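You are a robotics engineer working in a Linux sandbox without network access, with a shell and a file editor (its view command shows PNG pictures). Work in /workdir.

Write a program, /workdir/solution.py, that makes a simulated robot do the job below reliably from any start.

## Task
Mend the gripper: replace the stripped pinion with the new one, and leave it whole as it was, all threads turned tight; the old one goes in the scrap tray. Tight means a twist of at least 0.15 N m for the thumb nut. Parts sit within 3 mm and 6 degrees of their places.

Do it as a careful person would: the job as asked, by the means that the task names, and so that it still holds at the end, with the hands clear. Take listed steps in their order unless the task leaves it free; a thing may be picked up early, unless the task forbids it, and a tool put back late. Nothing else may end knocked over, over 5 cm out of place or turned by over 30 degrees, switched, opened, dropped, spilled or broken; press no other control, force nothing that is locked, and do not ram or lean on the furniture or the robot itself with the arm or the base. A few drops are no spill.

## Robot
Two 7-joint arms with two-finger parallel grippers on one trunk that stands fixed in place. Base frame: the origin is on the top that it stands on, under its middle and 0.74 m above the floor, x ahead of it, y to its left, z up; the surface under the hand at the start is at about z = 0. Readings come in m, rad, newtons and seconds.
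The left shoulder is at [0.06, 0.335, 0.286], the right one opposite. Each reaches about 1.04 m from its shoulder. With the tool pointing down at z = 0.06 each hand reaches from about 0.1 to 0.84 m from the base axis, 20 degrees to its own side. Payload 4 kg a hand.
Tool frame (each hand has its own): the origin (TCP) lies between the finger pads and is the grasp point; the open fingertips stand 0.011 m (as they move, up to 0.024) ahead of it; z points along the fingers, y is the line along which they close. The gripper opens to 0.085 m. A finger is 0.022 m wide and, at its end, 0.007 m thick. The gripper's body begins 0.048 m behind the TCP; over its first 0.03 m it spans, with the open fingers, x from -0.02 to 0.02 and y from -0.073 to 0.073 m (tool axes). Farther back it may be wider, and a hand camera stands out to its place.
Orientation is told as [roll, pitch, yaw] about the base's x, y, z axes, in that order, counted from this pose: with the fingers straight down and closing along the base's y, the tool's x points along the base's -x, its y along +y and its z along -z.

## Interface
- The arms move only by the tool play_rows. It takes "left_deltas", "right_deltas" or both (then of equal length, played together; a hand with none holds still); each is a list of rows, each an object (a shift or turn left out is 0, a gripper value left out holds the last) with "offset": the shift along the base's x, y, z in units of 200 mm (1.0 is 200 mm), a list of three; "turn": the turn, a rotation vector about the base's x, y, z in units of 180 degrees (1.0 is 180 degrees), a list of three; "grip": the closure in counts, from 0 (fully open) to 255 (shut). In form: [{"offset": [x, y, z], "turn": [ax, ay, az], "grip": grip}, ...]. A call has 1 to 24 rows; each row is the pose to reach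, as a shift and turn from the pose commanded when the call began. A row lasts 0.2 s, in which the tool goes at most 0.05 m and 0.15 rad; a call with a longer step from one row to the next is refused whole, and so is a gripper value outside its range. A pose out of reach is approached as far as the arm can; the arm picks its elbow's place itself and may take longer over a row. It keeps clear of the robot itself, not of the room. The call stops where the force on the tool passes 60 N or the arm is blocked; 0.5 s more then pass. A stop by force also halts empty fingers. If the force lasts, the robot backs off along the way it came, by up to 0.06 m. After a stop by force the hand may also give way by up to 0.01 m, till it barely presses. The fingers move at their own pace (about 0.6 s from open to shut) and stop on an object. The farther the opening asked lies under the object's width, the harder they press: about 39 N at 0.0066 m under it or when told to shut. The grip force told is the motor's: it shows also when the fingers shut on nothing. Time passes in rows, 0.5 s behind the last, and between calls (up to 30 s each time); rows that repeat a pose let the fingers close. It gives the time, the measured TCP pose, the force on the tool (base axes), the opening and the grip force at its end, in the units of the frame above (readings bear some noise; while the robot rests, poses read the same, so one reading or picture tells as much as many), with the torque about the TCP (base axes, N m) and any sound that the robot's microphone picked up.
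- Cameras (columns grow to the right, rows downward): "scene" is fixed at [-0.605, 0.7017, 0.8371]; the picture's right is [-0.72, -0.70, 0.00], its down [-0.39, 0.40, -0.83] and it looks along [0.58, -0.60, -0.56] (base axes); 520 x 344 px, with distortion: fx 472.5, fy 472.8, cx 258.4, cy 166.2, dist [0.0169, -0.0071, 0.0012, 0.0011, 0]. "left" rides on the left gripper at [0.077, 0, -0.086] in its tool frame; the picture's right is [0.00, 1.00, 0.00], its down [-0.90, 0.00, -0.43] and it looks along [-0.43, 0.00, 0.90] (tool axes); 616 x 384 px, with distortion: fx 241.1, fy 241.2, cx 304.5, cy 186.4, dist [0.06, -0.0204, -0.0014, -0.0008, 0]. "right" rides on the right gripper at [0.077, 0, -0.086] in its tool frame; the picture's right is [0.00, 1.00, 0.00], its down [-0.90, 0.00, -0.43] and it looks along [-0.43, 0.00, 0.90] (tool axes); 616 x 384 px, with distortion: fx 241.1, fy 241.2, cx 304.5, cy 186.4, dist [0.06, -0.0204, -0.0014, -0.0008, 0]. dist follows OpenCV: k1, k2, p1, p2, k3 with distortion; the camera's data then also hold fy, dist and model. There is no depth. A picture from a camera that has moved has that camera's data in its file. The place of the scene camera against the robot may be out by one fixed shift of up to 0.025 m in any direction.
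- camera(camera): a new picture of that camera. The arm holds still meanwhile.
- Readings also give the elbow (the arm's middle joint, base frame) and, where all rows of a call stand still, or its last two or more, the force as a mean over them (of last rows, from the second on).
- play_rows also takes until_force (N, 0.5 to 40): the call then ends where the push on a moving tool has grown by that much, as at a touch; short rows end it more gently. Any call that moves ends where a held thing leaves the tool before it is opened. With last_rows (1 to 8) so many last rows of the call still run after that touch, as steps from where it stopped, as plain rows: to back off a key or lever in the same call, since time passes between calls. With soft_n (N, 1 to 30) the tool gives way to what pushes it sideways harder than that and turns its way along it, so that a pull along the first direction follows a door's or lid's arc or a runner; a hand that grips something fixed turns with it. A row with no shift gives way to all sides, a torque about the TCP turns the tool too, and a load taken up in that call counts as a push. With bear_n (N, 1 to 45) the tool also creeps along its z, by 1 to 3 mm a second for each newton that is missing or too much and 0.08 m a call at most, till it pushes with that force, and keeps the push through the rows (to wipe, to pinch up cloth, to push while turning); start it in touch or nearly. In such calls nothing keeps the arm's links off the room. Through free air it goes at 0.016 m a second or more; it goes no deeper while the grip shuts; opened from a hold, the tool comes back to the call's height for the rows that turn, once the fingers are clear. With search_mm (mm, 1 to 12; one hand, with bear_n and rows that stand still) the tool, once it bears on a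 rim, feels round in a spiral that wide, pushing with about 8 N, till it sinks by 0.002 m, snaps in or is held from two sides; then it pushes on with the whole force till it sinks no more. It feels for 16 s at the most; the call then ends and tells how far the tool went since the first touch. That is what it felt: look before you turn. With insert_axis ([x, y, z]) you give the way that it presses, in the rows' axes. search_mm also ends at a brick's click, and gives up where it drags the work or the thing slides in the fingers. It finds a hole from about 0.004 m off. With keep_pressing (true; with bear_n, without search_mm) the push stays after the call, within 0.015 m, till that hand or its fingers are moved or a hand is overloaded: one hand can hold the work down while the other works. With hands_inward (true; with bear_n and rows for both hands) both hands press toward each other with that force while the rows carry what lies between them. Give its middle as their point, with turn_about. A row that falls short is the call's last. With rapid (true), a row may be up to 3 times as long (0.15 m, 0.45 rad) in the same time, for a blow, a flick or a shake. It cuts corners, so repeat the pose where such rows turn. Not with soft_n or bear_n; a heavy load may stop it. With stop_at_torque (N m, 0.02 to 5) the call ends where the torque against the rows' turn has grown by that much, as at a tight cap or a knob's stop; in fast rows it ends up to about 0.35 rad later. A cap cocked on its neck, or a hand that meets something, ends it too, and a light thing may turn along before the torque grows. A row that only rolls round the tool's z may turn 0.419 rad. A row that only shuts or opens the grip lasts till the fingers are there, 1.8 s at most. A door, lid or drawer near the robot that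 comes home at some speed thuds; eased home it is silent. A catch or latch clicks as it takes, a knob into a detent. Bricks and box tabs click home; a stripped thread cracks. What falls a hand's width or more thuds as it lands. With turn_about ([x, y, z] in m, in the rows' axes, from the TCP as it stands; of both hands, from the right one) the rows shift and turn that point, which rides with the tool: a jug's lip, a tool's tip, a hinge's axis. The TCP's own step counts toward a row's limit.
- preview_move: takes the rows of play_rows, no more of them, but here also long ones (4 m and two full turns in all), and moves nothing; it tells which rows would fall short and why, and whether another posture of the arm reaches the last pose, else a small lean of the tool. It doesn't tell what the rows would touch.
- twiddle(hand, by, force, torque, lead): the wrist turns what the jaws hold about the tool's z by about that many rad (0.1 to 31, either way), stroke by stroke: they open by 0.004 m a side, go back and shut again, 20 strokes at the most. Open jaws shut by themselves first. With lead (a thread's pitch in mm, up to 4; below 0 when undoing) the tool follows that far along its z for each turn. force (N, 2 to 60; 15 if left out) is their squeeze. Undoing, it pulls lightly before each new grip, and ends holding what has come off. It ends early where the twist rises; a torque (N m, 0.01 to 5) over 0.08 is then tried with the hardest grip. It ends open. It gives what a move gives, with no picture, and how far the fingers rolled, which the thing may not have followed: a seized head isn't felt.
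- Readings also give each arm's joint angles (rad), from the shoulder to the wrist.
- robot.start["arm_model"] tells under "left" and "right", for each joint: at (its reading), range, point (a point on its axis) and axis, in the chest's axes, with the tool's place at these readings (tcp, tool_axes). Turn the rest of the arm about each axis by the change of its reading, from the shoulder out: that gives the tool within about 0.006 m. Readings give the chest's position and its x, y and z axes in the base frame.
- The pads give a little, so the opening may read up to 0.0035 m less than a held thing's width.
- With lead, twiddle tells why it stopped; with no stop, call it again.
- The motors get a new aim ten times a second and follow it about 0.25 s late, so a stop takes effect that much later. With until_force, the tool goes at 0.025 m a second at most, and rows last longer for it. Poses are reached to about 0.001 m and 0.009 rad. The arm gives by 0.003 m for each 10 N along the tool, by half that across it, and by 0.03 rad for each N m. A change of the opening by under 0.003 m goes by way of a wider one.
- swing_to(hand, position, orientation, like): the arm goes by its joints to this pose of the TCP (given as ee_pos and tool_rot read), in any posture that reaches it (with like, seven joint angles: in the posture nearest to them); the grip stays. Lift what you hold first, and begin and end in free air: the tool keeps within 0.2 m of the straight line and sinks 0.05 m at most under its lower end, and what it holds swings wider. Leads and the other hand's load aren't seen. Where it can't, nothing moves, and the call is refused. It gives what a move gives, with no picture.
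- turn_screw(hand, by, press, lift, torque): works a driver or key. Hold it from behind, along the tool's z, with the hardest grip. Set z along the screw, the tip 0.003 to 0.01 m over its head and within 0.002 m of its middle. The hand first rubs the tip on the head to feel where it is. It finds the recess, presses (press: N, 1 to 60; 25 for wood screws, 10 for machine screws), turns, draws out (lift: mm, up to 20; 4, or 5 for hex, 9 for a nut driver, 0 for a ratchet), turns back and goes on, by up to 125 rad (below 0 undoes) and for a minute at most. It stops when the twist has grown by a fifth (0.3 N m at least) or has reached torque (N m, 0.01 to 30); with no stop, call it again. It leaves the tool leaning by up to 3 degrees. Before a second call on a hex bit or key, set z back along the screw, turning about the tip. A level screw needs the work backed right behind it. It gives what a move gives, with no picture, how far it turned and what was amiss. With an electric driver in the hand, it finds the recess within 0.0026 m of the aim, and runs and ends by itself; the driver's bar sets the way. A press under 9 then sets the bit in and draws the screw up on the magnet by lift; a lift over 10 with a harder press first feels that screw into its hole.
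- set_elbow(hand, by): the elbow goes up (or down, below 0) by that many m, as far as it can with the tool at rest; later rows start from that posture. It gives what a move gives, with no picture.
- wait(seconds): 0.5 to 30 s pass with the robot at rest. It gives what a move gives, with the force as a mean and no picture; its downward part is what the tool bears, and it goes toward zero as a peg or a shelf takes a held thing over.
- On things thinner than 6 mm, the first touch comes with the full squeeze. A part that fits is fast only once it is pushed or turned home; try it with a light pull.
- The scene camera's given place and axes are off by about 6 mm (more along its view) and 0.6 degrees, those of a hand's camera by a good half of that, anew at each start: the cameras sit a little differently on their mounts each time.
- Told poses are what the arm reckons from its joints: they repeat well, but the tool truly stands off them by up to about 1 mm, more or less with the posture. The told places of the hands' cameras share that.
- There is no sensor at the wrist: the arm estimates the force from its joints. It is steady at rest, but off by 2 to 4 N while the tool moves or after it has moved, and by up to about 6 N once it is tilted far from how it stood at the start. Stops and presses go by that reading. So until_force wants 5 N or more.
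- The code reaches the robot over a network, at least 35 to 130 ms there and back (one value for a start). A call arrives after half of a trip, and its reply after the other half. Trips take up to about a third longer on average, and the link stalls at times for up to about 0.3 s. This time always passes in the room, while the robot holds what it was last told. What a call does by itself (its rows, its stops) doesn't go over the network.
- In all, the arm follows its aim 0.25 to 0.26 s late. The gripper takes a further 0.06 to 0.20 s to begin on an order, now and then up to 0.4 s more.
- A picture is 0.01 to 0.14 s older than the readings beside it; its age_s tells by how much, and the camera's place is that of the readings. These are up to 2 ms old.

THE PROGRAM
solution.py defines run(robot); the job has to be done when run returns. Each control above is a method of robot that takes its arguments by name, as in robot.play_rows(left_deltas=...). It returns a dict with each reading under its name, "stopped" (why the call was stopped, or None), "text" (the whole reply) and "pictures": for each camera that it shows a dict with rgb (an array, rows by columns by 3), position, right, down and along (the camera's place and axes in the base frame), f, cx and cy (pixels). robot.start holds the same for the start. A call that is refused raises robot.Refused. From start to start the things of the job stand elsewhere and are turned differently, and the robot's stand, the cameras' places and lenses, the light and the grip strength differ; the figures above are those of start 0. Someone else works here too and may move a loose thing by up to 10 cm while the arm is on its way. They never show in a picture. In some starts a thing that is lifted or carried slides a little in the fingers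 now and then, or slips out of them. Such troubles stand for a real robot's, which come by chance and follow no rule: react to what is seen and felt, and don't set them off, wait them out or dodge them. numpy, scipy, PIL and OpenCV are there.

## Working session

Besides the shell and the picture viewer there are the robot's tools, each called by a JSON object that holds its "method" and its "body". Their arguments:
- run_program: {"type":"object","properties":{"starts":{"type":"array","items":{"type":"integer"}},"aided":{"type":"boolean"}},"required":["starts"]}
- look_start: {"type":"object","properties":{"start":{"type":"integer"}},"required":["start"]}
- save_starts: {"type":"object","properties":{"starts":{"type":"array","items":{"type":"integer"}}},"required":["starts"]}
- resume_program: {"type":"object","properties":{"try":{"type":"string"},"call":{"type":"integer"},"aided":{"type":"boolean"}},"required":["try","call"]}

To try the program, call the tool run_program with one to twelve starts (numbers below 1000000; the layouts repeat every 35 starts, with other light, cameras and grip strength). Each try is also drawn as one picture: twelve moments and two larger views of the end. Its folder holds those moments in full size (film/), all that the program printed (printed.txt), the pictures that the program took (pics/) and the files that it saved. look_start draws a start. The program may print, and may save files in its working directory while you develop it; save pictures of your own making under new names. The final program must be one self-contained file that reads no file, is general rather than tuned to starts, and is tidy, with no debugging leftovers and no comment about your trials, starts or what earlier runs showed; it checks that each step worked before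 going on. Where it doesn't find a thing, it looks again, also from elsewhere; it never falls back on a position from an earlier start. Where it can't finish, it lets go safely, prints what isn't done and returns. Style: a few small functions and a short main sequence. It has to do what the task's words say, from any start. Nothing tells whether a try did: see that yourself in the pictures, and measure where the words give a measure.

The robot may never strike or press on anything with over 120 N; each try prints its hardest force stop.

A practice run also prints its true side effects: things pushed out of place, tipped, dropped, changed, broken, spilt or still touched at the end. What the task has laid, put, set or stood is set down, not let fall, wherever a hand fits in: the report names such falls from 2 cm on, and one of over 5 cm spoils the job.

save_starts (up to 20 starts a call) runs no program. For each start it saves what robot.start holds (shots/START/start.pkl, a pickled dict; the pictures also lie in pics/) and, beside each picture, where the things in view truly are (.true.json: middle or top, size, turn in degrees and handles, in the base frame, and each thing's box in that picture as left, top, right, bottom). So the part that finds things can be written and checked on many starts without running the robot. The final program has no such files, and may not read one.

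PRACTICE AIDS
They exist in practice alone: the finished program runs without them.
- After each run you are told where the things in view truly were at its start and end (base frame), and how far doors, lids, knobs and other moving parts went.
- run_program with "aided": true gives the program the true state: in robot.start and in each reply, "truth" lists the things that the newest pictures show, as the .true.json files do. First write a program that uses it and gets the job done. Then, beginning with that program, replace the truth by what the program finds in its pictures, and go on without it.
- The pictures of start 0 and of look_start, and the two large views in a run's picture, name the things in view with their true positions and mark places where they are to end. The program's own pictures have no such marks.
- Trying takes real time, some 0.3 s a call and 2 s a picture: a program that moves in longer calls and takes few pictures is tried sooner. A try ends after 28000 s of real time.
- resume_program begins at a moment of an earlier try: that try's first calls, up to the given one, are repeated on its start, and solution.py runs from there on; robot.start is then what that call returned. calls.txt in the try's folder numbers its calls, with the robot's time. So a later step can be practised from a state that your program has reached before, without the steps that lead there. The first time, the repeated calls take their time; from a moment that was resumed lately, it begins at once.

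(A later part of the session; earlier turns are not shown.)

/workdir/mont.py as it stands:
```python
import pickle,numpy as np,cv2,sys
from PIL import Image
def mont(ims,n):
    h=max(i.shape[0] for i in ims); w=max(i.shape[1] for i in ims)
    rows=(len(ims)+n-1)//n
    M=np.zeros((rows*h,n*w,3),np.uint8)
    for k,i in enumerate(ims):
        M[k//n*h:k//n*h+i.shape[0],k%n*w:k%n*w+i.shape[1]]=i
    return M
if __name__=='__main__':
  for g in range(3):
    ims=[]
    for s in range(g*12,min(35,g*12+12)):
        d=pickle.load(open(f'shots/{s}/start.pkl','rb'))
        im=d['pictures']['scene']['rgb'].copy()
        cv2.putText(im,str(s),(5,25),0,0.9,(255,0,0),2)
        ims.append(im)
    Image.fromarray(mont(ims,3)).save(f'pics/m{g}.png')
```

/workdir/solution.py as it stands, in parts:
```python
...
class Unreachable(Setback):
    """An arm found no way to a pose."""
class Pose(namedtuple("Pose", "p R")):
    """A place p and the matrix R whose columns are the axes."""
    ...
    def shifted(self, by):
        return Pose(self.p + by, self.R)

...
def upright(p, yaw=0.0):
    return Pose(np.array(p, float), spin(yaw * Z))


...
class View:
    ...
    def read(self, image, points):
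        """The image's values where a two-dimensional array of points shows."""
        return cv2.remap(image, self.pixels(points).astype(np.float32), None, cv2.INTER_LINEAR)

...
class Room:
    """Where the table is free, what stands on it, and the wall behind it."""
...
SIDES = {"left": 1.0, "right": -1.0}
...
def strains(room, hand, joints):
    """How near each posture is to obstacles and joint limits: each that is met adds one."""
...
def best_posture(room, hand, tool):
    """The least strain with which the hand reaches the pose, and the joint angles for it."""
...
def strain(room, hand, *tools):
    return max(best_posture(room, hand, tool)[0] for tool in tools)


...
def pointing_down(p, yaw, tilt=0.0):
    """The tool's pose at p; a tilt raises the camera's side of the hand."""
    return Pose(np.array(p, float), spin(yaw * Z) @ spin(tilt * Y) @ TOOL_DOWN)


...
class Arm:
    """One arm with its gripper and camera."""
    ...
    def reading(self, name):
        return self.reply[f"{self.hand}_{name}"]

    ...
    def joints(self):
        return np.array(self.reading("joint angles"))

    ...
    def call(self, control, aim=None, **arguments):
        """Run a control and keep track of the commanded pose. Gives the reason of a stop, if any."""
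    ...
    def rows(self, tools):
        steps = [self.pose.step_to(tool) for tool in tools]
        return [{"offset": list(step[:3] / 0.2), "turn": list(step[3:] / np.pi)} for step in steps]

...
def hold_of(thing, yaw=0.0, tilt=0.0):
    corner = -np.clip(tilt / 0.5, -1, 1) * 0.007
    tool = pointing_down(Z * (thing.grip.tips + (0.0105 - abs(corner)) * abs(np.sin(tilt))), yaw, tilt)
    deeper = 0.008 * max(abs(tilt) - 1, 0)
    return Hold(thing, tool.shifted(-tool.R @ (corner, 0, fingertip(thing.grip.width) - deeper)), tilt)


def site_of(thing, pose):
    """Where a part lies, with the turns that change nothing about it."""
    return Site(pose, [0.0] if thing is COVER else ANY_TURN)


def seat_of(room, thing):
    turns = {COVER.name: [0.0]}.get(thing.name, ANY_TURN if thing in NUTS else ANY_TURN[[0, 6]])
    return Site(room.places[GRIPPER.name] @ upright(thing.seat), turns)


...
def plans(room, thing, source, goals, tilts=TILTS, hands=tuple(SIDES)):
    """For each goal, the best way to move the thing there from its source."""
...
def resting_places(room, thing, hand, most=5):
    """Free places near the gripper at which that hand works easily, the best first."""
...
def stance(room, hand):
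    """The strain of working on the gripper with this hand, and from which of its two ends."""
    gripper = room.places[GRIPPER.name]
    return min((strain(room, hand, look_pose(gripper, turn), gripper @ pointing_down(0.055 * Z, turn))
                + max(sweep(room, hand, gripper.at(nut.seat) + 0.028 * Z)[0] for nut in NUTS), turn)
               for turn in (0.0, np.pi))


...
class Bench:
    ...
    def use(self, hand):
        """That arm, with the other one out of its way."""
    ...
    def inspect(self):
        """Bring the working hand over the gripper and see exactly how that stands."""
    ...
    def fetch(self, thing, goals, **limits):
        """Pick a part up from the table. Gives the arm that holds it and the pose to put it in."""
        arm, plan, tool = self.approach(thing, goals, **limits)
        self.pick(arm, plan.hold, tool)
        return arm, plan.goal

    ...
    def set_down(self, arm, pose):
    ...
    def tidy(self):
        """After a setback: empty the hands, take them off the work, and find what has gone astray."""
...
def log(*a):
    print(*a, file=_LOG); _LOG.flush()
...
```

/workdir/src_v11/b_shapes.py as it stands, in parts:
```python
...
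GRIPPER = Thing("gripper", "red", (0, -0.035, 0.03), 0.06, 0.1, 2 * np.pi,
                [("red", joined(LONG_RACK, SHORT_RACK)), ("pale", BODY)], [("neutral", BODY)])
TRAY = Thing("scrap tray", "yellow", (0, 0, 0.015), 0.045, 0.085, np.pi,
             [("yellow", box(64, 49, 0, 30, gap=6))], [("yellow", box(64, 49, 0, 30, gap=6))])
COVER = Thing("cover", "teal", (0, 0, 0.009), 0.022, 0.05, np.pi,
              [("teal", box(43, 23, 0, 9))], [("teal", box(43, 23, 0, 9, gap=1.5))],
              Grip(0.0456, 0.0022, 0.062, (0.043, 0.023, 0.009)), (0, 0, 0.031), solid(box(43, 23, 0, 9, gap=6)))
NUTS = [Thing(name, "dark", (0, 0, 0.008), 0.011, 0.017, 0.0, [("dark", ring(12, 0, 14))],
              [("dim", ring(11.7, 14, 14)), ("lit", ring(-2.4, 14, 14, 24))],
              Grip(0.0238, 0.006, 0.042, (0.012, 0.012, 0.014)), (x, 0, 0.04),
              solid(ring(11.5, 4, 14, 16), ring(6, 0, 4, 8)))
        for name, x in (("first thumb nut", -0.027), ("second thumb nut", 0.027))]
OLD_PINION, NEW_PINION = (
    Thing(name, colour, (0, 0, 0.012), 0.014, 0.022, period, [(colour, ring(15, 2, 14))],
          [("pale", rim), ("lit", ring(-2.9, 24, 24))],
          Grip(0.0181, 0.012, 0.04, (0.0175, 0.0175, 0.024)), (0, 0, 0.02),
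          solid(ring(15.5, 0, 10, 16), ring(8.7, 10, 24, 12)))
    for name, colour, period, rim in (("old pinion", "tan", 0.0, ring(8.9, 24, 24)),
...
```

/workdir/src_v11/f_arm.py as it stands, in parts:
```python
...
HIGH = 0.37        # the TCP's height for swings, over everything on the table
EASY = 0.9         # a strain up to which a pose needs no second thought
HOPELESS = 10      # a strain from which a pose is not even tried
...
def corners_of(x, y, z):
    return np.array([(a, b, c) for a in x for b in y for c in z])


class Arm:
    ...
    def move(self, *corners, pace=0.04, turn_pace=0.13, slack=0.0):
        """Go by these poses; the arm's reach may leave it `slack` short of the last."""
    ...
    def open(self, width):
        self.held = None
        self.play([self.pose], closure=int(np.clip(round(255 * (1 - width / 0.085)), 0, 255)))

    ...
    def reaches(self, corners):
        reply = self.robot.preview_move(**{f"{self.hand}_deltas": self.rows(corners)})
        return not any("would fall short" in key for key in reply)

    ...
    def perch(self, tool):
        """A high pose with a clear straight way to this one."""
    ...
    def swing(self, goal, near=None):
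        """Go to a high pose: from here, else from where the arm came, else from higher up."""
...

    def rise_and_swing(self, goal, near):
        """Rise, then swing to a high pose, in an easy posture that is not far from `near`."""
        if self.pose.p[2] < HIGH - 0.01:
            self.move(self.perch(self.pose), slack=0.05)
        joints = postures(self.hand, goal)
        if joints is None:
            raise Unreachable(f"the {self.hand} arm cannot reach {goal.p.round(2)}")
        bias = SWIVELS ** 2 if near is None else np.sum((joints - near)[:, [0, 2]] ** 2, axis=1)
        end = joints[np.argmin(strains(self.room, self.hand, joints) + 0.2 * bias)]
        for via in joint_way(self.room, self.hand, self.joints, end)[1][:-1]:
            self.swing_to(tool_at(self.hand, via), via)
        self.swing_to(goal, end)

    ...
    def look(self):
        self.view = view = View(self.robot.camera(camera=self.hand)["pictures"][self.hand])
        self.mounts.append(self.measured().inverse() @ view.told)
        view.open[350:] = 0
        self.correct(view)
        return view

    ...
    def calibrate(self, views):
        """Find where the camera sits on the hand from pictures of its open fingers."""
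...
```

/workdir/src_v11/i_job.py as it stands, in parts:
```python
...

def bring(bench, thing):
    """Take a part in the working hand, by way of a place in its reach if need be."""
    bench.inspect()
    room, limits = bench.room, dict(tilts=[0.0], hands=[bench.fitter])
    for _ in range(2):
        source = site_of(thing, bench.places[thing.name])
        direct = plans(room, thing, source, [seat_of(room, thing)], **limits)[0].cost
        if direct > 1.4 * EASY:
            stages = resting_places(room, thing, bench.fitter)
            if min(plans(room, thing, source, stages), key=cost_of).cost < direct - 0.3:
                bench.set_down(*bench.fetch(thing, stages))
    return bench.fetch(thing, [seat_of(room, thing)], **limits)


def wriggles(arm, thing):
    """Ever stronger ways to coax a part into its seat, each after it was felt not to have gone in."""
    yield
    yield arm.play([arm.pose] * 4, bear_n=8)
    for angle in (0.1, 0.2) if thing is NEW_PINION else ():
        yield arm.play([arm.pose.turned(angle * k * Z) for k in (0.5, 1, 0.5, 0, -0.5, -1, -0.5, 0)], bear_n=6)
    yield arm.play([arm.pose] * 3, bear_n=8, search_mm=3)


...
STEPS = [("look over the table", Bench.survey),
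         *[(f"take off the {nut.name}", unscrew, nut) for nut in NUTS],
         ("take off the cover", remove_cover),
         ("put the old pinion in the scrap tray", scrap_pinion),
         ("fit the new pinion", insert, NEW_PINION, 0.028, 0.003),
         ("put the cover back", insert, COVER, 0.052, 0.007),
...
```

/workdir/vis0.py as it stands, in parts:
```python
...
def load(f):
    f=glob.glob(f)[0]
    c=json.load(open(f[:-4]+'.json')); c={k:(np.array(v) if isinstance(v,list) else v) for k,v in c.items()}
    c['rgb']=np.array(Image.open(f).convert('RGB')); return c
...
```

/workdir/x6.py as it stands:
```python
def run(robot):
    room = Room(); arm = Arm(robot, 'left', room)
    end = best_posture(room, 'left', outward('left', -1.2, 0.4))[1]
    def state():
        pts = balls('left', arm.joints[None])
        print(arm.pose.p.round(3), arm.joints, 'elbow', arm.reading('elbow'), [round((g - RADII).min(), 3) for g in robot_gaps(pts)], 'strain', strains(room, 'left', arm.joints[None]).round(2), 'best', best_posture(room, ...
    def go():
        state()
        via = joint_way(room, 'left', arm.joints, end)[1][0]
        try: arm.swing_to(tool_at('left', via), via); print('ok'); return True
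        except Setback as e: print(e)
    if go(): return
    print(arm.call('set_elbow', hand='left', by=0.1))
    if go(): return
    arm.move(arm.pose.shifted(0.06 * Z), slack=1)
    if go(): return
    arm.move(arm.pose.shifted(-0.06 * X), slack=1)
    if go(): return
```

```bash
cd /workdir && ls runs/063_start1080/pics | grep png | tail -16 | tr '\n' ' '; python3 - <<'E'
import json,glob
for f in sorted(glob.glob('runs/063_start1080/pics/*.json'))[-16:]:
    j=json.load(open(f)); print(f[-15:], {k:j[k] for k in ('position','along','right') if k in j})
E
cat mp.py; cat x12.py | head -30; sed -n 385,423p runs/063_start1080/calls.txt | tr '\n' ';'
```

```text
389_right.png 410_left.png 412_left.png 420_left.png 427_left.png 436_right.png 440_right.png 443_right.png 480_right.png 485_right.png 487_right.png 501_right.png 503_right.png 544_right.png 554_left.png 556_left.png /389_right.json {'position': [0.0255, 0.2286, 0.1817], 'along': [0.1489, -0.4088, -0.9004], 'right': [0.9412, 0.3379, 0.0022]}
s/410_left.json {'position': [0.2304, -0.0801, 0.1788], 'along': [-0.4916, 0.4145, -0.7658], 'right': [-0.6477, -0.7619, 0.0034]}
s/412_left.json {'position': [0.2229, -0.0742, 0.1456], 'along': [-0.4864, 0.4168, -0.7679], 'right': [-0.6469, -0.7626, -0.0043]}
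s/420_left.json {'position': [0.1028, -0.194, 0.1658], 'along': [-0.5509, 0.3226, -0.7697], 'right': [-0.5027, -0.8645, -0.0024]}
s/427_left.json {'position': [0.1156, -0.1971, 0.1635], 'along': [-0.5532, 0.3163, -0.7707], 'right': [-0.4955, -0.8686, -0.0009]}
/436_right.json {'position': [0.037, 0.197, 0.201], 'along': [0.1429, -0.4074, -0.9021], 'right': [0.9416, 0.3367, -0.0029]}
/440_right.json {'position': [-0.0946, 0.2346, 0.1466], 'along': [0.0054, -0.811, -0.585], 'right': [1.0, 0.0033, 0.0045]}
/443_right.json {'position': [-0.0816, 0.2167, 0.1175], 'along': [-0.0541, -0.8081, -0.5865], 'right': [0.9976, -0.0691, 0.0031]}
/480_right.json {'position': [0.0371, 0.1972, 0.2012], 'along': [0.1428, -0.407, -0.9022], 'right': [0.9425, 0.3343, -0.0016]}
/485_right.json {'position': [-0.1859, 0.2947, 0.1466], 'along': [0.7986, -0.1437, -0.5846], 'right': [0.1758, 0.9844, -0.0018]}
/487_right.json {'position': [-0.1699, 0.2916, 0.117], 'along': [0.7983, -0.1412, -0.5855], 'right': [0.1758, 0.9844, 0.0021]}
/501_right.json {'position': [-0.1861, 0.2947, 0.1474], 'along': [0.7974, -0.143, -0.5863], 'right': [0.1764, 0.9843, -0.0002]}
/503_right.json {'position': [-0.1699, 0.2918, 0.1166], 'along': [0.7983, -0.1426, -0.5852], 'right': [0.1758, 0.9844, 0.0]}
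/544_right.json {'position': [0.0367, 0.1968, 0.2018], 'along': [0.143, -0.4079, -0.9017], 'right': [0.9421, 0.3354, -0.0023]}
s/554_left.json {'position': [-0.102, 0.2797, 0.2103], 'along': [0.295, -0.0537, -0.954], 'right': [-0.1811, -0.9835, -0.0007]}
s/556_left.json {'position': [-0.0806, 0.2768, 0.1841], 'along': [0.2942, -0.0573, -0.954], 'right': [-0.1899, -0.9818, 0.0003]}
import sys,glob,cv2,numpy as np
from PIL import Image
from mont import mont
ims=[]
for a in sys.argv[2:]:
    run,ns=a.split(':')
    for n in ns.split(','):
        f=glob.glob(f'runs/{run}/pics/{n}_*.png')[0]
        im=np.array(Image.open(f).convert('RGB'))[60:384,140:470].copy(); cv2.putText(im,n,(5,20),0,0.6,(255,255,0),2); ims.append(im)
Image.fromarray(mont(ims,int(sys.argv[1]))).save('pics/a.png')

def shift_first(bench, by):
    bench.first_yaw += by
STEPS[1:-2] = [("a", shift_first, 0.45), ("b", square_up), ("c", shift_first, -0.45)]
385 723.6 s swing_to;386 723.7 s preview_move;387 725.6 s play_rows;388 725.7 s camera;389 730.5 s play_rows;390 730.6 s preview_move;391 732.2 s play_rows;392 732.2 s camera;393 733.4 s play_rows;394 733.5 s camera;395 734.7 s play_rows;396 736.4 s play_rows;397 737.6 s play_rows;398 739.0 s play_rows;399 739.0 s preview_move;400 742.0 s play_rows;401 742.9 s play_rows;402 745.4 s play_rows;403 746.8 s play_rows;404 748.2 s play_rows;405 749.3 s play_rows;406 749.3 s preview_move;407 749.4 s preview_move;408 749.5 s preview_move;409 749.5 s preview_move;410 749.6 s preview_move;411 749.7 s preview_move;412 749.8 s preview_move;413 752.9 s play_rows;414 753.0 s preview_move;415 753.1 s preview_move;416 753.1 s preview_move;417 753.2 s preview_move;418 753.3 s preview_move;419 753.4 s preview_move;420 756.6 s play_rows;421 762.0 s swing_to;422 763.0 s play_rows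;423 765.8 s swing_to;
```

```bash
cd /workdir && cat > x14.py <<'E'

def run(robot):
    np.set_printoptions(precision=3, suppress=True, linewidth=200)
    room = Room(); arm = Arm(robot, 'left', room)
    print(robot.start['text'][:900])
    def state(tag):
        print(tag, arm.pose.p, 'z', arm.pose.R[:, 2], 'x', arm.pose.R[:, 0], 'q', arm.joints, 'elbow', arm.reading('elbow'), 'strain here', strains(room, 'left', arm.joints[None]), 'best', best_posture(room, 'left', arm.pose))
        for name, d in dict(up=0.05 * Z, px=0.04 * X, mx=-0.04 * X, py=0.04 * Y, my=-0.04 * Y, back=-0.05 * arm.pose.R[:, 2]).items():
            r = robot.preview_move(left_deltas=arm.rows([arm.pose.shifted(d)]))
            print('  ', name, r['text'][:330].replace('\n', ' | '))
    state('stuck')
    print(arm.call('set_elbow', hand='left', by=0.25), arm.reply['text'][:200])
    state('elbow up')
E
cat src/[a-y]_*.py x14.py | grep -v '^ *note(' > solution.py; python3 -m py_compile solution.py
```

```text
(no output)
```

{"method": "resume_program", "body": {"try": "063_start1080", "call": 502}}

```text
start 1080: the program ran to its end; ended at 876 s after 13 calls; force stops 0; side effects: gr pinion is still touched; picture: runs/065_start1080/film.png
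truly, at the start (base frame, m): gripper body middle [0.046, 0.155, 0.025], turned 107.0 degrees; short rack finger middle [0.099, 0.191, 0.025], turned 107.0 degrees; long rack finger middle [0.091, 0.148, 0.025], turned 107.0 degrees; new pinion middle [-0.091, 0.082, 0.012], turned -5.0 degrees; window cover middle [0.052, 0.157, 0.036], turned 107.0 degrees; thumb nut middle [0.06, 0.131, 0.047], turned 107.0 degrees; thumb nut middle [0.044, 0.183, 0.047], turned 107.0 degrees; stripped pinion middle [0.052, 0.157, 0.032], turned 107.0 degrees; scrap tray top [0.018, -0.143, 0.004], turned 111.0 degrees
truly, at the end (base frame, m): gripper body middle [0.045, 0.154, 0.025], turned 110.0 degrees; short rack finger middle [0.096, 0.192, 0.025], turned 109.0 degrees; long rack finger middle [0.091, 0.15, 0.025], turned 109.0 degrees; new pinion middle [-0.048, 0.224, 0.23], turned 79.0 degrees; window cover middle [-0.117, 0.283, 0.005], turned 79.0 degrees; thumb nut middle [-0.084, 0.187, 0.007], turned -23.0 degrees; thumb nut middle [-0.036, 0.205, 0.007], turned -37.0 degrees; stripped pinion middle [0.018, -0.142, 0.016], turned 42.0 degrees; scrap tray top [0.018, -0.143, 0.004], turned 111.0 degrees; leaflet middle [-0.278, 0.053, 0.133], turned 107.0 degrees; scrap tray middle [0.018, -0.143, 0.015], turned 111.0 degrees
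0.6579]
right_ee_pos: [0.052, -0.6143, 0.42]
right_tool_rot: [0.0, 0.0, 1.539]
right_contact_force: [-0.7, -0.3, -2.0]
right_mean force: [-0.62, -0.36, -1.93]
right_moment: [0.09, -0.19, -0.13]
right_gripper_width: 0.0402
right_grip_force: 0.1
right_joint angles: [-1.559, -0.07, 0.042, 1.564, 0.002, 1.648, -0.003]
right_elbow: [0.0542, -0.301, 0.706]
left joints allow a turn about the tool's z of: [0.0, 0.0]
chest position: [0.0, 0.0, 0.2859]
chest axes: [[1.0, 0.0, 0.0], [0.0, 1.0, 0.0], [0.0, 0.0, 1.0]]
stuck [-0.049  0.224  0.257] z [ 0.299 -0.054 -0.953] x [ 0.936 -0.175  0.304] q [-2.04  -0.501  1.038  2.227  0.422  1.527  3.044] elbow [0.142, 0.1499, 0.6579] strain here [1.069] best (np.float64(0.21559908707511835), array([ 1.348, -0.333, -1.024,  2.199, -0.025,  1.292, -2.129]))
   up left hand would fall short: row 1 (row 1: the arm would meet the robot's body; short by 0.05 m and 0.0 rad; another posture of the arm reaches the last pose)
   px left hand would fall short: row 1 (row 1: the arm would meet the robot's body; short by 0.04 m and 0.0 rad; another posture of the arm reaches the last pose)
   mx every row is in reach
   py left hand would fall short: row 1 (row 1: the arm would meet the robot's body; short by 0.04 m and 0.0 rad; another posture of the arm reaches the last pose)
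   my every row is in reach
   back every row is in reach
left hand out of reach, approached as far as the arm can time: 875.9
left_ee_pos: [-0.0485, 0.2236, 0.2574]
left_tool_rot: [-0.002, 0.309, 2.957]
left_contact_force: [-0.2, 2.5, -0.8]
left_moment: [-0.5, -0.16, -0.13]
left_gripper_width: 0.0179
left_grip_fo
elbow up [-0.049  0.224  0.257] z [ 0.299 -0.054 -0.953] x [ 0.936 -0.175  0.304] q [-2.04  -0.501  1.038  2.227  0.422  1.527  3.044] elbow [0.142, 0.1499, 0.6579] strain here [1.069] best (np.float64(0.21559908707511835), array([ 1.348, -0.333, -1.024,  2.199, -0.025,  1.292, -2.129]))
   up left hand would fall short: row 1 (row 1: the arm would meet the robot's body; short by 0.05 m and 0.0 rad; another posture of the arm reaches the last pose)
   px left hand would fall short: row 1 (row 1: the arm would meet the robot's body; short by 0.04 m and 0.0 rad; another posture of the arm reaches the last pose)
   mx every row is in reach
   py left hand would fall short: row 1 (row 1: the arm would meet the robot's body; short by 0.04 m and 0.0 rad; another posture of the arm reaches the last pose)
   my every row is in reach
   back every row is in reach
```

```bash
cd /workdir && python3 - <<'E'
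p='src/f_arm.py'; s=open(p).read()
old='''EASY = 0.9 '''
new='''CLEAR = 0.2        # the least height from which a swing may begin
EASY = 0.9 '''
assert s.count(old)==1; s=s.replace(old,new)
old='''    def rise_and_swing(self, goal, near):
        """Rise, then swing to a high pose, in an easy posture that is not far from `near`."""
        if self.pose.p[2] < HIGH - 0.01:
            self.move(self.perch(self.pose), slack=0.05)
'''
new='''    def rise(self):
        """Go up to the height for swings or, where the arm's posture does not allow that, well clear of the table."""
        if self.pose.p[2] < HIGH - 0.01:
            self.move(self.perch(self.pose), slack=HIGH)
        for shift in corners_of(*[(0, -0.05, 0.05)] * 2, [0.06]):
            higher = self.pose.shifted(shift)
            if self.pose.p[2] < CLEAR and strain(self.room, self.hand, higher) < 2 * EASY and self.reaches([higher]):
                self.move(higher)
        if self.pose.p[2] < CLEAR:
            raise Unreachable(f"the {self.hand} arm cannot rise")

    def rise_and_swing(self, goal, near):
        """Rise, then swing to a high pose, in an easy posture that is not far from `near`."""
        self.rise()
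'''
assert old in s; s=s.replace(old,new); open(p,'w').write(s)
p='src/i_job.py'; s=open(p).read()
old=s[s.index('def bring(bench, thing):'):s.index('def wriggles')]
new='''def bring(bench, thing):
    """Take a part in the working hand, by way of a place in its reach if need be."""
    def onward(site):
        return plans(room, thing, site, [seat_of(room, thing)], **limits)[0].cost

    bench.inspect()
    room, limits = bench.room, dict(tilts=[0.0], hands=[bench.fitter])
    for _ in range(2):
        source = site_of(thing, bench.places[thing.name])
        direct = onward(source)
        if direct > 1.4 * EASY:
            stages = [site for site in resting_places(room, thing, bench.fitter) if onward(site) < direct - 0.1]
            if stages and min(plans(room, thing, source, stages), key=cost_of).cost < direct - 0.3:
                bench.set_down(*bench.fetch(thing, stages))
    return bench.fetch(thing, [seat_of(room, thing)], **limits)


'''
open(p,'w').write(s.replace(old,new))
E
sed -n 615,640p runs/064_start1080/log.txt | cut -c1-200; grep -n "name=\|^NUTS\|^PARTS\|^COVER\|^NEW_PINION\|^TRAY\|^GRIPPER" src/b_shapes.py | cut -c1-160
cat > x14.py <<'E'

_st = Arm.swing_to
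def swing_to(self, goal, like):
    log('   swing_to', self.hand, goal.p.round(3), 'like', np.round(like, 2), 'from', self.joints.round(2), 'strain', strains(self.room, self.hand, np.array([like])).round(2))
    return _st(self, goal, like)
Arm.swing_to = swing_to
def setup(bench):
    D = pickle.load(open('/workdir/runs/064_start1080/D.pkl', 'rb')) if False else _D
    room = bench.room
    room.free = np.unpackbits(D['free'])[:room.free.size].reshape(room.free.shape) > 0
    room.leaflet, room.wall = Pose(*D['leaflet']), D['wall']
    r = np.radians
    bench.places.update({GRIPPER.name: upright((0.0512, 0.1563, 0), r(110)), TRAY.name: upright((0.018, -0.143, 0), r(111)),
        COVER.name: upright((-0.117, 0.283, 0), r(79)), NUTS[0].name: upright((-0.036, 0.205, 0)), NUTS[1].name: upright((-0.084, 0.187, 0))})
    bench.fitted.clear(); bench.fitter, bench.end, bench.first_yaw = 'right', np.pi, r(107)
    _, bench.end = stance(room, 'right')
    bench.parked.add('right')
    bench.arms['left'].held = hold_of(NEW_PINION, 0, 0.31)
    bench.tidy()
    for arm in bench.arms.values():
        arm.open(0.085); views = []
        bench.use(arm.hand)
        for x, y, z, tilt in (0.30, 0.19, 0.40, 0.0), (0.14, 0.17, 0.42, -0.15):
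            arm.swing(pointing_down((x, SIDES[arm.hand] * y, z), np.pi, tilt)); views.append(arm.look())
        arm.calibrate(views)
STEPS[:] = [("setup", setup), STEPS[5]]
E
python3 - <<'E'
import pickle,base64
D=pickle.load(open('/workdir/runs/064_start1080/D.pkl','rb')); D.pop('shots')
open('/workdir/x14.py','a').write("import base64\n_D = pickle.loads(base64.b64decode(%r))\n" % base64.b64encode(pickle.dumps(D)))
E
cat src/[a-z]_*.py x14.py > solution.py; python3 -m py_compile solution.py
```

```text
  #603 t1050.5 swing r  p[0.0866, -0.1872, 0.4198] r[0.002, 0.002, -1.749] w0.0421 g0 F[0.3, 0.9, -0.6] Mz-0.16 q [0.  1.7 0. ] e0.67 
  #604 t1053.1 swing r  p[-0.0217, -0.2094, 0.4196] r[0.0, -0.002, -0.991] w0.0421 g0 F[0.2, 1.4, -2.2] Mz-0.09 q [-0.   1.8  0. ] e0.67 
  REFUSED swing_to it found no way there; nothing moved
  #605 t1054.2 play_ r  p[-0.0213, -0.2095, 0.4799] r[0.0, 0.002, -0.991] w0.0421 g0 F[0.2, 0.1, -1.5] Mz-0.06 q [-0.   1.9  0.1] e0.68 
  REFUSED swing_to it found no way there; nothing moved
  REFUSED swing_to it found no way there; nothing moved
==== SETBACK swing_to was refused: it found no way there; nothing moved t=1054.2 cpu=42 fitter=right
  #606 t1057.0 swing r  p[0.0867, -0.1868, 0.4196] r[0.002, -0.003, -1.749] w0.0421 g0 F[-1.5, 0.0, -0.8] Mz-0.05 q [0.  1.8 0. ] e0.67 
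  #607 t1059.9 swing r  p[0.1418, 0.1247, 0.3696] r[0.002, -0.002, -1.267] w0.0421 g0 F[-0.1, -0.9, -1.4] Mz-0.13 q [0.3 1.6 0.2] e0.66 
  #609 t1062.1 play_ r  p[0.0614, 0.1249, 0.1148] r[0.003, -0.002, -1.267] w0.0421 g0 F[0.7, 0.8, 0.1] Mz-0.12 q [ 0.5  0.9 -0.2] e0.61 
  #610 pic right gripper [0.046, 0.154, 0.025] y107 short ra[0.098, 0.191, 0.025] y107 long rac[0.091, 0.148, 0.025] y107 new pini[0.052, 0.156, 0.032] y108 window c[0.052, 0.156, 0.036] y107 thumb nu
     spot gripper [0.0517 0.1559 0.    ] -> [0.0521 0.1559 0.    ] 107.4
  #611 t1067.9 play_ r  p[0.0618, 0.125, 0.115] r[0.003, -0.002, -1.267] w0.0421 g0 F[0.1, 0.8, 0.1] Mz-0.17 q [ 0.5  0.9 -0.2] e0.61 
  #613 t1071.2 play_ r  p[-0.0906, 0.252, 0.1014] r[0.0, -0.497, 0.293] w0.0421 g0 F[-0.9, 1.3, -0.3] Mz-0.17 q [1.1 1.5 0.9] e0.49 
  #614 pic right gripper [0.046, 0.154, 0.025] y107 short ra[0.098, 0.191, 0.025] y107 long rac[0.091, 0.148, 0.025] y107 new pini[0.052, 0.156, 0.032] y108 window c[0.052, 0.156, 0.036] y107 thumb nu
     spot second thumb nut [-0.0496  0.265   0.    ] -> [-0.0494  0.265   0.    ] -73.1
  #615 t1072.5 play_ r  p[-0.0751, 0.2577, 0.0712] r[-0.002, -0.497, 0.293] w0.0421 g0 F[-0.8, 0.6, 0.5] Mz-0.22 q [1.1 1.4 0.8] e0.47 
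  #616 pic right gripper [0.046, 0.154, 0.025] y107 short ra[0.098, 0.191, 0.025] y107 long rac[0.091, 0.148, 0.025] y107 new pini[0.052, 0.156, 0.032] y108 window c[0.052, 0.156, 0.036] y107 thumb nu
     spot second thumb nut [-0.0494  0.265   0.    ] -> [-0.0497  0.2652  0.    ] -73.1
  #617 t1074.5 play_ r  p[-0.0679, 0.2596, 0.0587] r[-0.002, -0.497, 0.293] w0.0421 g0 F[-0.1, 1.9, -2.1] Mz-0.25 q [1.1 1.4 0.8] e0.47 
  #618 t1076.5 play_ r {'until_force': 6} p[-0.0543, 0.2631, 0.0314] r[-0.004, -0.498, 0.293] w0.0421 g0 F[-0.7, 0.9, -1.5] Mz-0.11 q [1.2 1.4 0.8] e0.46 
  #619 t1078.1 play_ r  p[-0.0546, 0.2632, 0.0322] r[-0.002, -0.497, 0.302] w0.0242 g31 F[-0.7, 1.0, -1.7] Mz-0.19 q [1.2 1.4 0.8] e0.46 
  #620 t1079.3 play_ r  p[-0.0545, 0.2634, 0.0917] r[-0.002, -0.497, 0.302] w0.0242 g31 F[-1.6, 2.0, -1.7] Mz-0.37 q [1.1 1.4 0.9] e0.49 
  #622 t1080.9 play_ r  p[-0.0896, 0.2212, 0.0921] r[0.002, -0.499, -0.216] w0.0242 g31 F[0.5, 1.0, -2.9] Mz-0.24 q [1.  1.7 0.5] e0.45 
  #623 t1081.9 play_ r  p[-0.0887, 0.2208, 0.0623] r[0.001, -0.501, -0.225] w0.0242 g30 F[-0.8, 1.5, -2.0] Mz-0.29 q [1.  1.7 0.5] e0.44 
  #624 t1084.3 play_ r {'until_force': 6} p[-0.0892, 0.2208, 0.0321] r[0.001, -0.499, -0.223] w0.0242 g31 F[-1.1, 1.5, -0.3] Mz-0.19 q [1.  1.6 0.5] e0.42 {'stopped': "stopped in row 9 (right hand): t
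71:TRAY_FLOOR = 0.004
80:GRIPPER = Thing("gripper", "red", (0, -0.035, 0.03), 0.06, 0.1, 2 * np.pi,
82:TRAY = Thing("scrap tray", "yellow", (0, 0, 0.015), 0.045, 0.085, np.pi,
84:COVER = Thing("cover", "teal", (0, 0, 0.009), 0.022, 0.05, np.pi,
87:NUTS = [Thing(name, "dark", (0, 0, 0.008), 0.011, 0.017, 0.0, [("dark", ring(12, 0, 14))],
100:PARTS = {part.name: part for part in (COVER, *NUTS, OLD_PINION, NEW_PINION)}
```

{"method": "resume_program", "body": {"try": "063_start1080", "call": 502, "aided": false}}

```text
start 1080: the program ran to its end; ended at 977 s after 61 calls; force stops 0; side effects: none; picture: runs/066_start1080/film.png
truly, at the start (base frame, m): gripper body middle [0.046, 0.155, 0.025], turned 107.0 degrees; short rack finger middle [0.099, 0.191, 0.025], turned 107.0 degrees; long rack finger middle [0.091, 0.148, 0.025], turned 107.0 degrees; new pinion middle [-0.091, 0.082, 0.012], turned -5.0 degrees; window cover middle [0.052, 0.157, 0.036], turned 107.0 degrees; thumb nut middle [0.06, 0.131, 0.047], turned 107.0 degrees; thumb nut middle [0.044, 0.183, 0.047], turned 107.0 degrees; stripped pinion middle [0.052, 0.157, 0.032], turned 107.0 degrees; scrap tray top [0.018, -0.143, 0.004], turned 111.0 degrees
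truly, at the end (base frame, m): gripper body middle [0.045, 0.154, 0.025], turned 110.0 degrees; short rack finger middle [0.096, 0.192, 0.025], turned 109.0 degrees; long rack finger middle [0.091, 0.149, 0.025], turned 110.0 degrees; new pinion middle [0.051, 0.156, 0.032], turned 139.0 degrees; window cover middle [-0.117, 0.283, 0.005], turned 79.0 degrees; thumb nut middle [-0.084, 0.187, 0.007], turned -23.0 degrees; thumb nut middle [-0.036, 0.205, 0.007], turned -37.0 degrees; stripped pinion middle [0.018, -0.142, 0.016], turned 42.0 degrees; scrap tray top [0.018, -0.143, 0.004], turned 111.0 degrees; scrap tray middle [0.018, -0.143, 0.015], turned 111.0 degrees; leaflet middle [-0.278, 0.053, 0.133], turned 107.0 degrees
The gripper is mended.
t 977.1 cpu 5
```

```bash
cd /workdir; grep -v " pic " runs/066_start1080/log.txt | cut -c1-210 | head -40; sed -n 579,614p runs/064_start1080/log.txt | grep -v " pic " | cut -c1-170
```

```text
==== setup t=0 cpu=0 fitter=None
  #1 t875.6 play_ l  p[-0.0485, 0.2236, 0.2574] r[-0.002, 0.309, 2.957] w0.0179 g31 F[-0.4, 2.4, -1.3] Mz-0.12 q [0.4 1.5 3. ] e0.66 
  preview short ["row 2, 3 (row 2: the arm would meet the robot's body; short by 0.012 m and 1.274 rad; another posture of the arm reaches the last pose)"]
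  preview short ["row 1, 2, 3 (row 1: the arm would meet the robot's body; short by 0.036 m and 2.443 rad; another posture of the arm reaches the last pose)"]
  preview short ["row 1, 2, 3 (row 1: the arm would meet the robot's body; short by 0.083 m and 2.234 rad; another posture of the arm reaches the last pose)"]
  preview short ["row 2, 3 (row 2: the arm would meet the robot's body; short by 0.015 m and 1.571 rad; another posture of the arm reaches the last pose)"]
  preview short ["row 2, 3 (row 2: the arm would meet the robot's body; short by 0.015 m and 1.588 rad; another posture of the arm reaches the last pose)"]
  preview short ["row 1, 2, 3 (row 1: the arm would meet the robot's body; short by 0.077 m and 2.513 rad; another posture of the arm reaches the last pose)"]
  #8 t878.6 play_ l  p[-0.0485, 0.2236, 0.2574] r[-0.002, 0.309, 2.957] w0.0179 g30 F[-0.4, 2.2, -1.7] Mz-0.09 q [0.4 1.5 3. ] e0.66 {'left hand out of reach, approached as far as the arm can': "row 1 (row 1: t
   swing_to left [-0.056  0.427  0.299] like [-0.96 -0.47  0.78  2.12  0.32  1.58  2.28] from [-2.04 -0.5   1.04  2.23  0.42  1.53  3.04] strain [0.08]
  #9 t882.3 swing l  p[-0.0564, 0.4268, 0.2986] r[0.139, 0.142, 2.484] w0.0179 g30 F[0.4, 2.4, -0.3] Mz-0.02 q [0.3 1.6 2.2] e0.66 
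   swing_to left [0.146 0.45  0.345] like [ 0.13 -0.45  0.52  2.01  0.21  1.64  1.52] from [-0.9  -0.51  0.81  2.13  0.34  1.59  2.25] strain [0.06]
  #10 t885.6 swing l  p[0.1459, 0.4501, 0.3446] r[0.103, 0.003, 1.956] w0.0179 g31 F[0.3, 1.5, -0.1] Mz-0.08 q [0.2 1.6 1.5] e0.66 
   swing_to left [0.172 0.247 0.386] like [ 1.21 -0.42  0.26  1.9   0.11  1.69  0.76] from [ 0.13 -0.46  0.54  2.02  0.22  1.63  1.54] strain [0.07]
  #11 t889.0 swing l  p[0.1714, 0.2475, 0.3863] r[0.03, -0.029, 1.413] w0.0175 g31 F[-0.4, 0.9, -1.3] Mz-0.17 q [0.1 1.7 0.8] e0.67 
   swing_to left [-0.039  0.223  0.42 ] like [ 2.3  -0.39  0.    1.79  0.    1.74  0.  ] from [ 1.17 -0.43  0.25  1.91  0.1   1.7   0.8 ] strain [0.09]
  #12 t892.4 swing l  p[-0.0395, 0.2229, 0.42] r[0.0, -0.002, 0.843] w0.0175 g31 F[0.0, 2.4, -1.3] Mz0.06 q [-0.   1.8  0. ] e0.67 
   swing_to left [-0.119  0.125  0.37 ] like [ 2.28 -0.09  0.    1.74  0.    1.49 -2.1 ] from [ 2.21 -0.4  -0.05  1.79 -0.02  1.75  0.04] strain [0.04]
  #13 t899.3 swing l  p[-0.1189, 0.1246, 0.37] r[0.002, 0.002, 2.965] w0.0175 g31 F[-1.3, -0.4, -0.5] Mz0.07 q [-0.   1.5 -2.1] e0.70 
  #15 t901.5 play_ l  p[-0.1184, 0.1251, 0.0976] r[-0.002, 0.305, 2.971] w0.0175 g31 F[-0.3, 1.4, 0.3] Mz-0.08 q [ 0.4  0.8 -2.7] e0.67 
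  #16 t902.2 play_ l  p[-0.1186, 0.1244, 0.0673] r[0.003, 0.312, 2.964] w0.0175 g31 F[-0.6, 1.3, 0.9] Mz-0.11 q [ 0.4  0.7 -2.8] e0.65 
  #17 t904.1 play_ l {'until_force': 6} p[-0.1195, 0.1241, 0.0438] r[0.003, 0.311, 2.964] w0.0175 g31 F[-0.1, 2.7, 1.2] Mz-0.1 q [ 0.5  0.6 -2.8] e0.64 {'stopped': "stopped in row 7 (left hand): the force on th
  #18 t905.1 play_ l  p[-0.1195, 0.1241, 0.0438] r[0.003, 0.311, 2.964] w0.0296 g0 F[0.4, 1.8, 0.8] Mz-0.09 q [ 0.5  0.6 -2.8] e0.64 
  #19 t906.3 play_ l  p[-0.1381, 0.128, 0.1017] r[0.005, 0.311, 2.964] w0.0296 g0 F[-1.0, 2.0, -0.2] Mz-0.31 q [ 0.4  0.8 -2.7] e0.66 
  #20 t907.4 play_ l  p[-0.138, 0.1279, 0.1012] r[0.003, 0.311, 2.964] w0.085 g0 F[-0.1, 1.5, 0.8] Mz-0.29 q [ 0.4  0.8 -2.7] e0.66 
  #21 t909.5 play_ l  p[-0.1367, 0.1288, 0.3694] r[-0.003, 0.0, 2.963] w0.085 g0 F[-0.7, 1.3, 0.8] Mz-0.06 q [-0.   1.5 -2.1] e0.70 
   swing_to left [-0.044  0.227  0.42 ] like [ 2.34 -0.39  0.    1.79  0.    1.74  0.  ] from [ 2.15 -0.07 -0.17  1.72 -0.01  1.49 -2.14] strain [0.09]
  #22 t916.6 swing l  p[-0.0439, 0.2271, 0.42] r[0.004, 0.0, 0.803] w0.085 g0 F[1.0, 0.0, -0.3] Mz0.09 q [-0.   1.8  0. ] e0.67 
   swing_to left [0.079 0.186 0.42 ] like [ 1.44 -0.39  0.    1.79  0.    1.74  0.  ] from [ 2.26 -0.4  -0.04  1.79 -0.02  1.75  0.04] strain [0.09]
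  #23 t919.4 swing l  p[0.0794, 0.1871, 0.4196] r[0.003, 0.0, 1.698] w0.085 g0 F[0.7, 1.3, 0.1] Mz0.01 q [-0.   1.8  0. ] e0.67 
   swing_to left [0.188 0.257 0.42 ] like [ 0.54 -0.39  0.    1.79  0.    1.74  0.  ] from [ 1.42 -0.4   0.    1.79 -0.    1.75  0.02] strain [0.09]
  #24 t922.4 swing l  p[0.1886, 0.2578, 0.4197] r[0.004, -0.003, 2.597] w0.085 g0 F[-0.6, 1.8, 0.9] Mz-0.09 q [0.  1.7 0. ] e0.67 
   swing_to left [0.3  0.19 0.4 ] like [ 0.54 -0.08  0.    1.64  0.    1.58 -0.54] from [ 0.52 -0.39  0.01  1.79  0.    1.75  0.04] strain [0.03]
  #25 t924.8 swing l  p[0.3, 0.1898, 0.3996] r[0.0, -0.004, 3.136] w0.085 g0 F[0.6, 1.7, 0.0] Mz0.0 q [-0.   1.6 -0.5] e0.71 
   swing_to left [0.14 0.17 0.42] like [ 1.29 -0.26  0.25  1.72 -0.07  1.75 -1.07] from [ 0.51 -0.08 -0.01  1.64 -0.    1.59 -0.52] strain [0.09]
  #27 t927.4 swing l  p[0.1401, 0.1701, 0.42] r[0.002, -0.145, -3.14] w0.085 g0 F[-1.0, 1.0, -0.3] Mz0.05 q [-0.1  1.8 -1. ] e0.69 
  #29 t928.8 play_ r  p[0.052, -0.6143, 0.42] r[0.0, 0.0, 1.539] w0.085 g0 F[-0.2, 1.4, -1.1] Mz-0.09 q [ 0.   1.6 -0. ] e0.71 
   swing_to left [0.266 0.295 0.421] like [ 0.28 -0.21  0.14  1.68 -0.05  1.72 -0.69] from [ 1.22 -0.28  0.21  1.73 -0.07  1.76 -1.04] strain [0.07]
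  #30 t932.2 swing l  p[0.2662, 0.2946, 0.4204] r[0.026, -0.085, -2.604] w0.085 g0 F[-1.0, 1.3, -0.5] Mz0.0 q [-0.   1.7 -0.7] e0.70 
   swing_to left [0.247 0.494 0.421] like [-0.66 -0.15  0.07  1.63 -0.02  1.68 -0.35] from [ 0.26 -0.22  0.15  1.68 -0.04  1.72 -0.67] strain [0.05]
==== screw the second thumb nut tight t=1016.7 cpu=39 fitter=right
  #571 t1017.8 play_ r  p[0.0621, 0.124, 0.1143] r[0.003, 0.002, -1.267] w0.0363 g0 F[-0.7, 0.5, -1.8] Mz-0.12 q [ 0.9  1.1 -0.5] e0.56 
     spot gripper [0.0518 0.1558 0.    ] -> [0.0518 0.1558 0.    ] 107.4
  #573 t1019.3 play_ r  p[0.062, 0.1243, 0.1146] r[0.003, 0.002, -1.265] w0.0425 g0 F[-0.8, 0.0, -2.1] Mz-0.14 q [ 0.9  1.1 -0.4] e0.56 
  #575 t1020.7 play_ r  p[-0.0363, 0.2037, 0.1091] r[0.0, -0.005, -0.749] w0.0425 g0 F[-0.4, 0.2, -1.0] Mz-0.15 q [ 1.   1.3 -0. ] e0.50 
     spot second thumb nut [-0.036  0.204  0.   ] -> [-0.036   0.2041  0.    ] -73.1
  #577 t1022.1 play_ r  p[-0.0363, 0.2042, 0.0747] r[-0.003, 0.003, -0.752] w0.0425 g0 F[0.2, 0.2, -1.9] Mz-0.12 q [ 1.   1.2 -0. ] e0.49 
     spot second thumb nut [-0.036   0.2041  0.    ] -> [-0.0363  0.2047  0.    ] -73.1
  #579 t1023.3 play_ r  p[-0.0366, 0.2046, 0.0593] r[-0.003, 0.002, -0.752] w0.0425 g0 F[0.4, 1.9, -1.5] Mz-0.17 q [ 1.   1.2 -0.1] e0.48 
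  #580 t1025.1 play_ r {'until_force': 6} p[-0.0365, 0.2046, 0.0293] r[-0.003, 0.002, -0.752] w0.0425 g0 F[-0.6, 1.0, -0.7] Mz0.04 q [ 1.1  1.2 -0.1] e0.46 
  #581 t1026.7 play_ r  p[-0.0365, 0.2047, 0.0298] r[-0.003, 0.003, -0.752] w0.0 g18 F[-0.5, 1.4, -0.8] Mz0.04 q [ 1.1  1.2 -0.1] e0.46 
==== SETBACK the fingers missed the second thumb nut t=1026.7 cpu=41 fitter=right
  #582 t1027.7 play_ r  p[-0.0365, 0.2047, 0.0297] r[-0.003, 0.003, -0.752] w0.0082 g0 F[-0.5, 1.2, -0.9] Mz0.06 q [ 1.1  1.2 -0.1] e0.46 
  #583 t1028.8 play_ r  p[-0.0365, 0.2049, 0.0899] r[-0.003, 0.003, -0.752] w0.0082 g0 F[-1.1, 0.3, -1.7] Mz-0.06 q [ 1.   1.3 -0. ] e0.49 
  #585 t1030.4 play_ r  p[0.0626, 0.1239, 0.1154] r[0.002, -0.003, -1.269] w0.0082 g0 F[0.8, 0.4, -1.2] Mz-0.11 q [ 0.9  1.1 -0.4] e0.56 
     spot gripper [0.0518 0.1558 0.    ] -> [0.0517 0.1559 0.    ] 107.5
  #587 t1032.1 play_ r  p[0.0619, 0.1239, 0.1151] r[0.001, -0.006, -1.267] w0.0421 g0 F[0.9, 0.2, -1.7] Mz-0.09 q [ 0.9  1.1 -0.4] e0.56 
  #589 t1033.8 play_ r  p[-0.0368, 0.2045, 0.1095] r[0.005, 0.0, -0.751] w0.0421 g0 F[0.5, 0.7, -0.8] Mz-0.11 q [ 1.   1.3 -0. ] e0.50 
     spot second thumb nut [-0.0363  0.2047  0.    ] -> [-0.0496  0.265   0.    ] -73.1
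  #591 t1035.3 play_ r  p[-0.0365, 0.2042, 0.1096] r[0.005, 0.002, -0.751] w0.0421 g0 F[0.5, 0.8, -0.6] Mz-0.15 q [ 1.   1.3 -0. ] e0.50 
  preview short ['row 1 (row 1: the arm would meet the other arm; short by 0.022 m and 0.175 rad; no clear posture reaches the last pose from here; it does with the tool 
  preview short ['row 3 (row 3: the arm would meet the other arm; short by 0.023 m and 0.192 rad; no clear posture reaches the last pose from here; it does with the tool 
  preview short ['row 3 (row 3: the arm would meet the other arm; short by 0.02 m and 0.035 rad; no clear posture reaches the last pose from here; it does with the tool t
  preview short ['row 3 (row 3: the arm would meet the other arm; short by 0.02 m and 0.209 rad; no clear posture reaches the last pose from here; it does with the tool t
  preview short ['row 3 (row 3: the arm would meet the other arm; short by 0.015 m and 0.017 rad; no clear posture reaches the last pose from here; it does with the tool 
  preview short ['row 3 (row 3: the arm would meet the other arm; short by 0.014 m and 0.175 rad; no clear posture reaches the last pose from here; it does with the tool 
  #598 t1038.9 play_ r  p[-0.1158, 0.1249, 0.3693] r[0.005, 0.002, -0.752] w0.0421 g0 F[-0.5, 0.4, -0.3] Mz-0.19 q [ 0.7  1.8 -0.1] e0.61 
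  REFUSED swing_to it found no way there; nothing moved
  #600 t1042.8 play_ r  p[0.0607, 0.1248, 0.1155] r[-0.003, 0.002, -1.267] w0.0421 g0 F[-0.7, 1.7, -1.8] Mz-0.08 q [ 0.9  1.1 -0.4] e0.56 
  #601 t1045.6 play_ r  p[0.1418, 0.1248, 0.3699] r[-0.003, 0.0, -1.267] w0.0421 g0 F[-0.7, -0.7, -1.9] Mz-0.14 q [ 0.6  1.7 -0. ] e0.63 
  #602 t1048.1 swing r  p[0.115, -0.0217, 0.4024] r[0.241, -0.176, -1.463] w0.0421 g0 F[0.3, 0.2, -2.8] Mz-0.22 q [ 0.3  1.7 -0. ] e0.70 
```

```bash
cd /workdir && ls runs/063_start1074/pics | grep png | tr '\n' ' '
```

```text
000_left.png 000_right.png 000_scene.png 001_left.png 002_right.png 003_scene.png 008_left.png 011_right.png 013_left.png 016_right.png 017_scene.png 027_left.png 033_left.png 063_left.png 066_left.png 072_left.png 1016_left.png 1019_left.png 168_left.png 179_left.png 183_left.png 200_left.png 203_left.png 208_left.png 297_left.png 307_left.png 311_left.png 325_left.png 329_left.png 336_left.png 343_left.png 346_left.png 351_left.png 353_left.png 361_left.png 365_left.png 368_left.png 371_left.png 374_left.png 378_left.png 381_left.png 384_left.png 387_left.png 388_scene.png 394_right.png 395_scene.png 402_left.png 403_scene.png 411_right.png 412_scene.png 419_left.png 420_scene.png 425_right.png 426_scene.png 434_left.png 435_scene.png 446_right.png 447_scene.png 454_left.png 455_scene.png 458_right.png 459_scene.png 467_left.png 470_left.png 473_left.png 476_left.png 479_left.png 482_left.png 485_left.png 489_left.png 490_scene.png 497_right.png 498_scene.png 505_left.png 506_scene.png 514_right.png 515_scene.png 522_left.png 523_scene.png 528_right.png 529_scene.png 537_left.png 538_scene.png 549_right.png 550_scene.png 557_left.png 558_scene.png 561_right.png 562_scene.png 570_left.png 573_left.png 576_left.png 579_left.png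 582_left.png 585_left.png 588_left.png 591_left.png 592_scene.png 599_right.png 600_scene.png 607_left.png 608_scene.png 616_right.png 617_scene.png 624_left.png 625_scene.png 630_right.png 631_scene.png 639_left.png 640_scene.png 651_right.png 652_scene.png 659_left.png 660_scene.png 663_right.png 664_scene.png 671_left.png 675_left.png 678_left.png 681_left.png 684_left.png 693_right.png 695_right.png 716_left.png 718_left.png 725_left.png 733_left.png 737_left.png 739_left.png 746_left.png 754_left.png 758_left.png 760_left.png 768_left.png 845_left.png 849_left.png 887_left.png 891_left.png 893_left.png 900_left.png 977_left.png 981_left.png 
```

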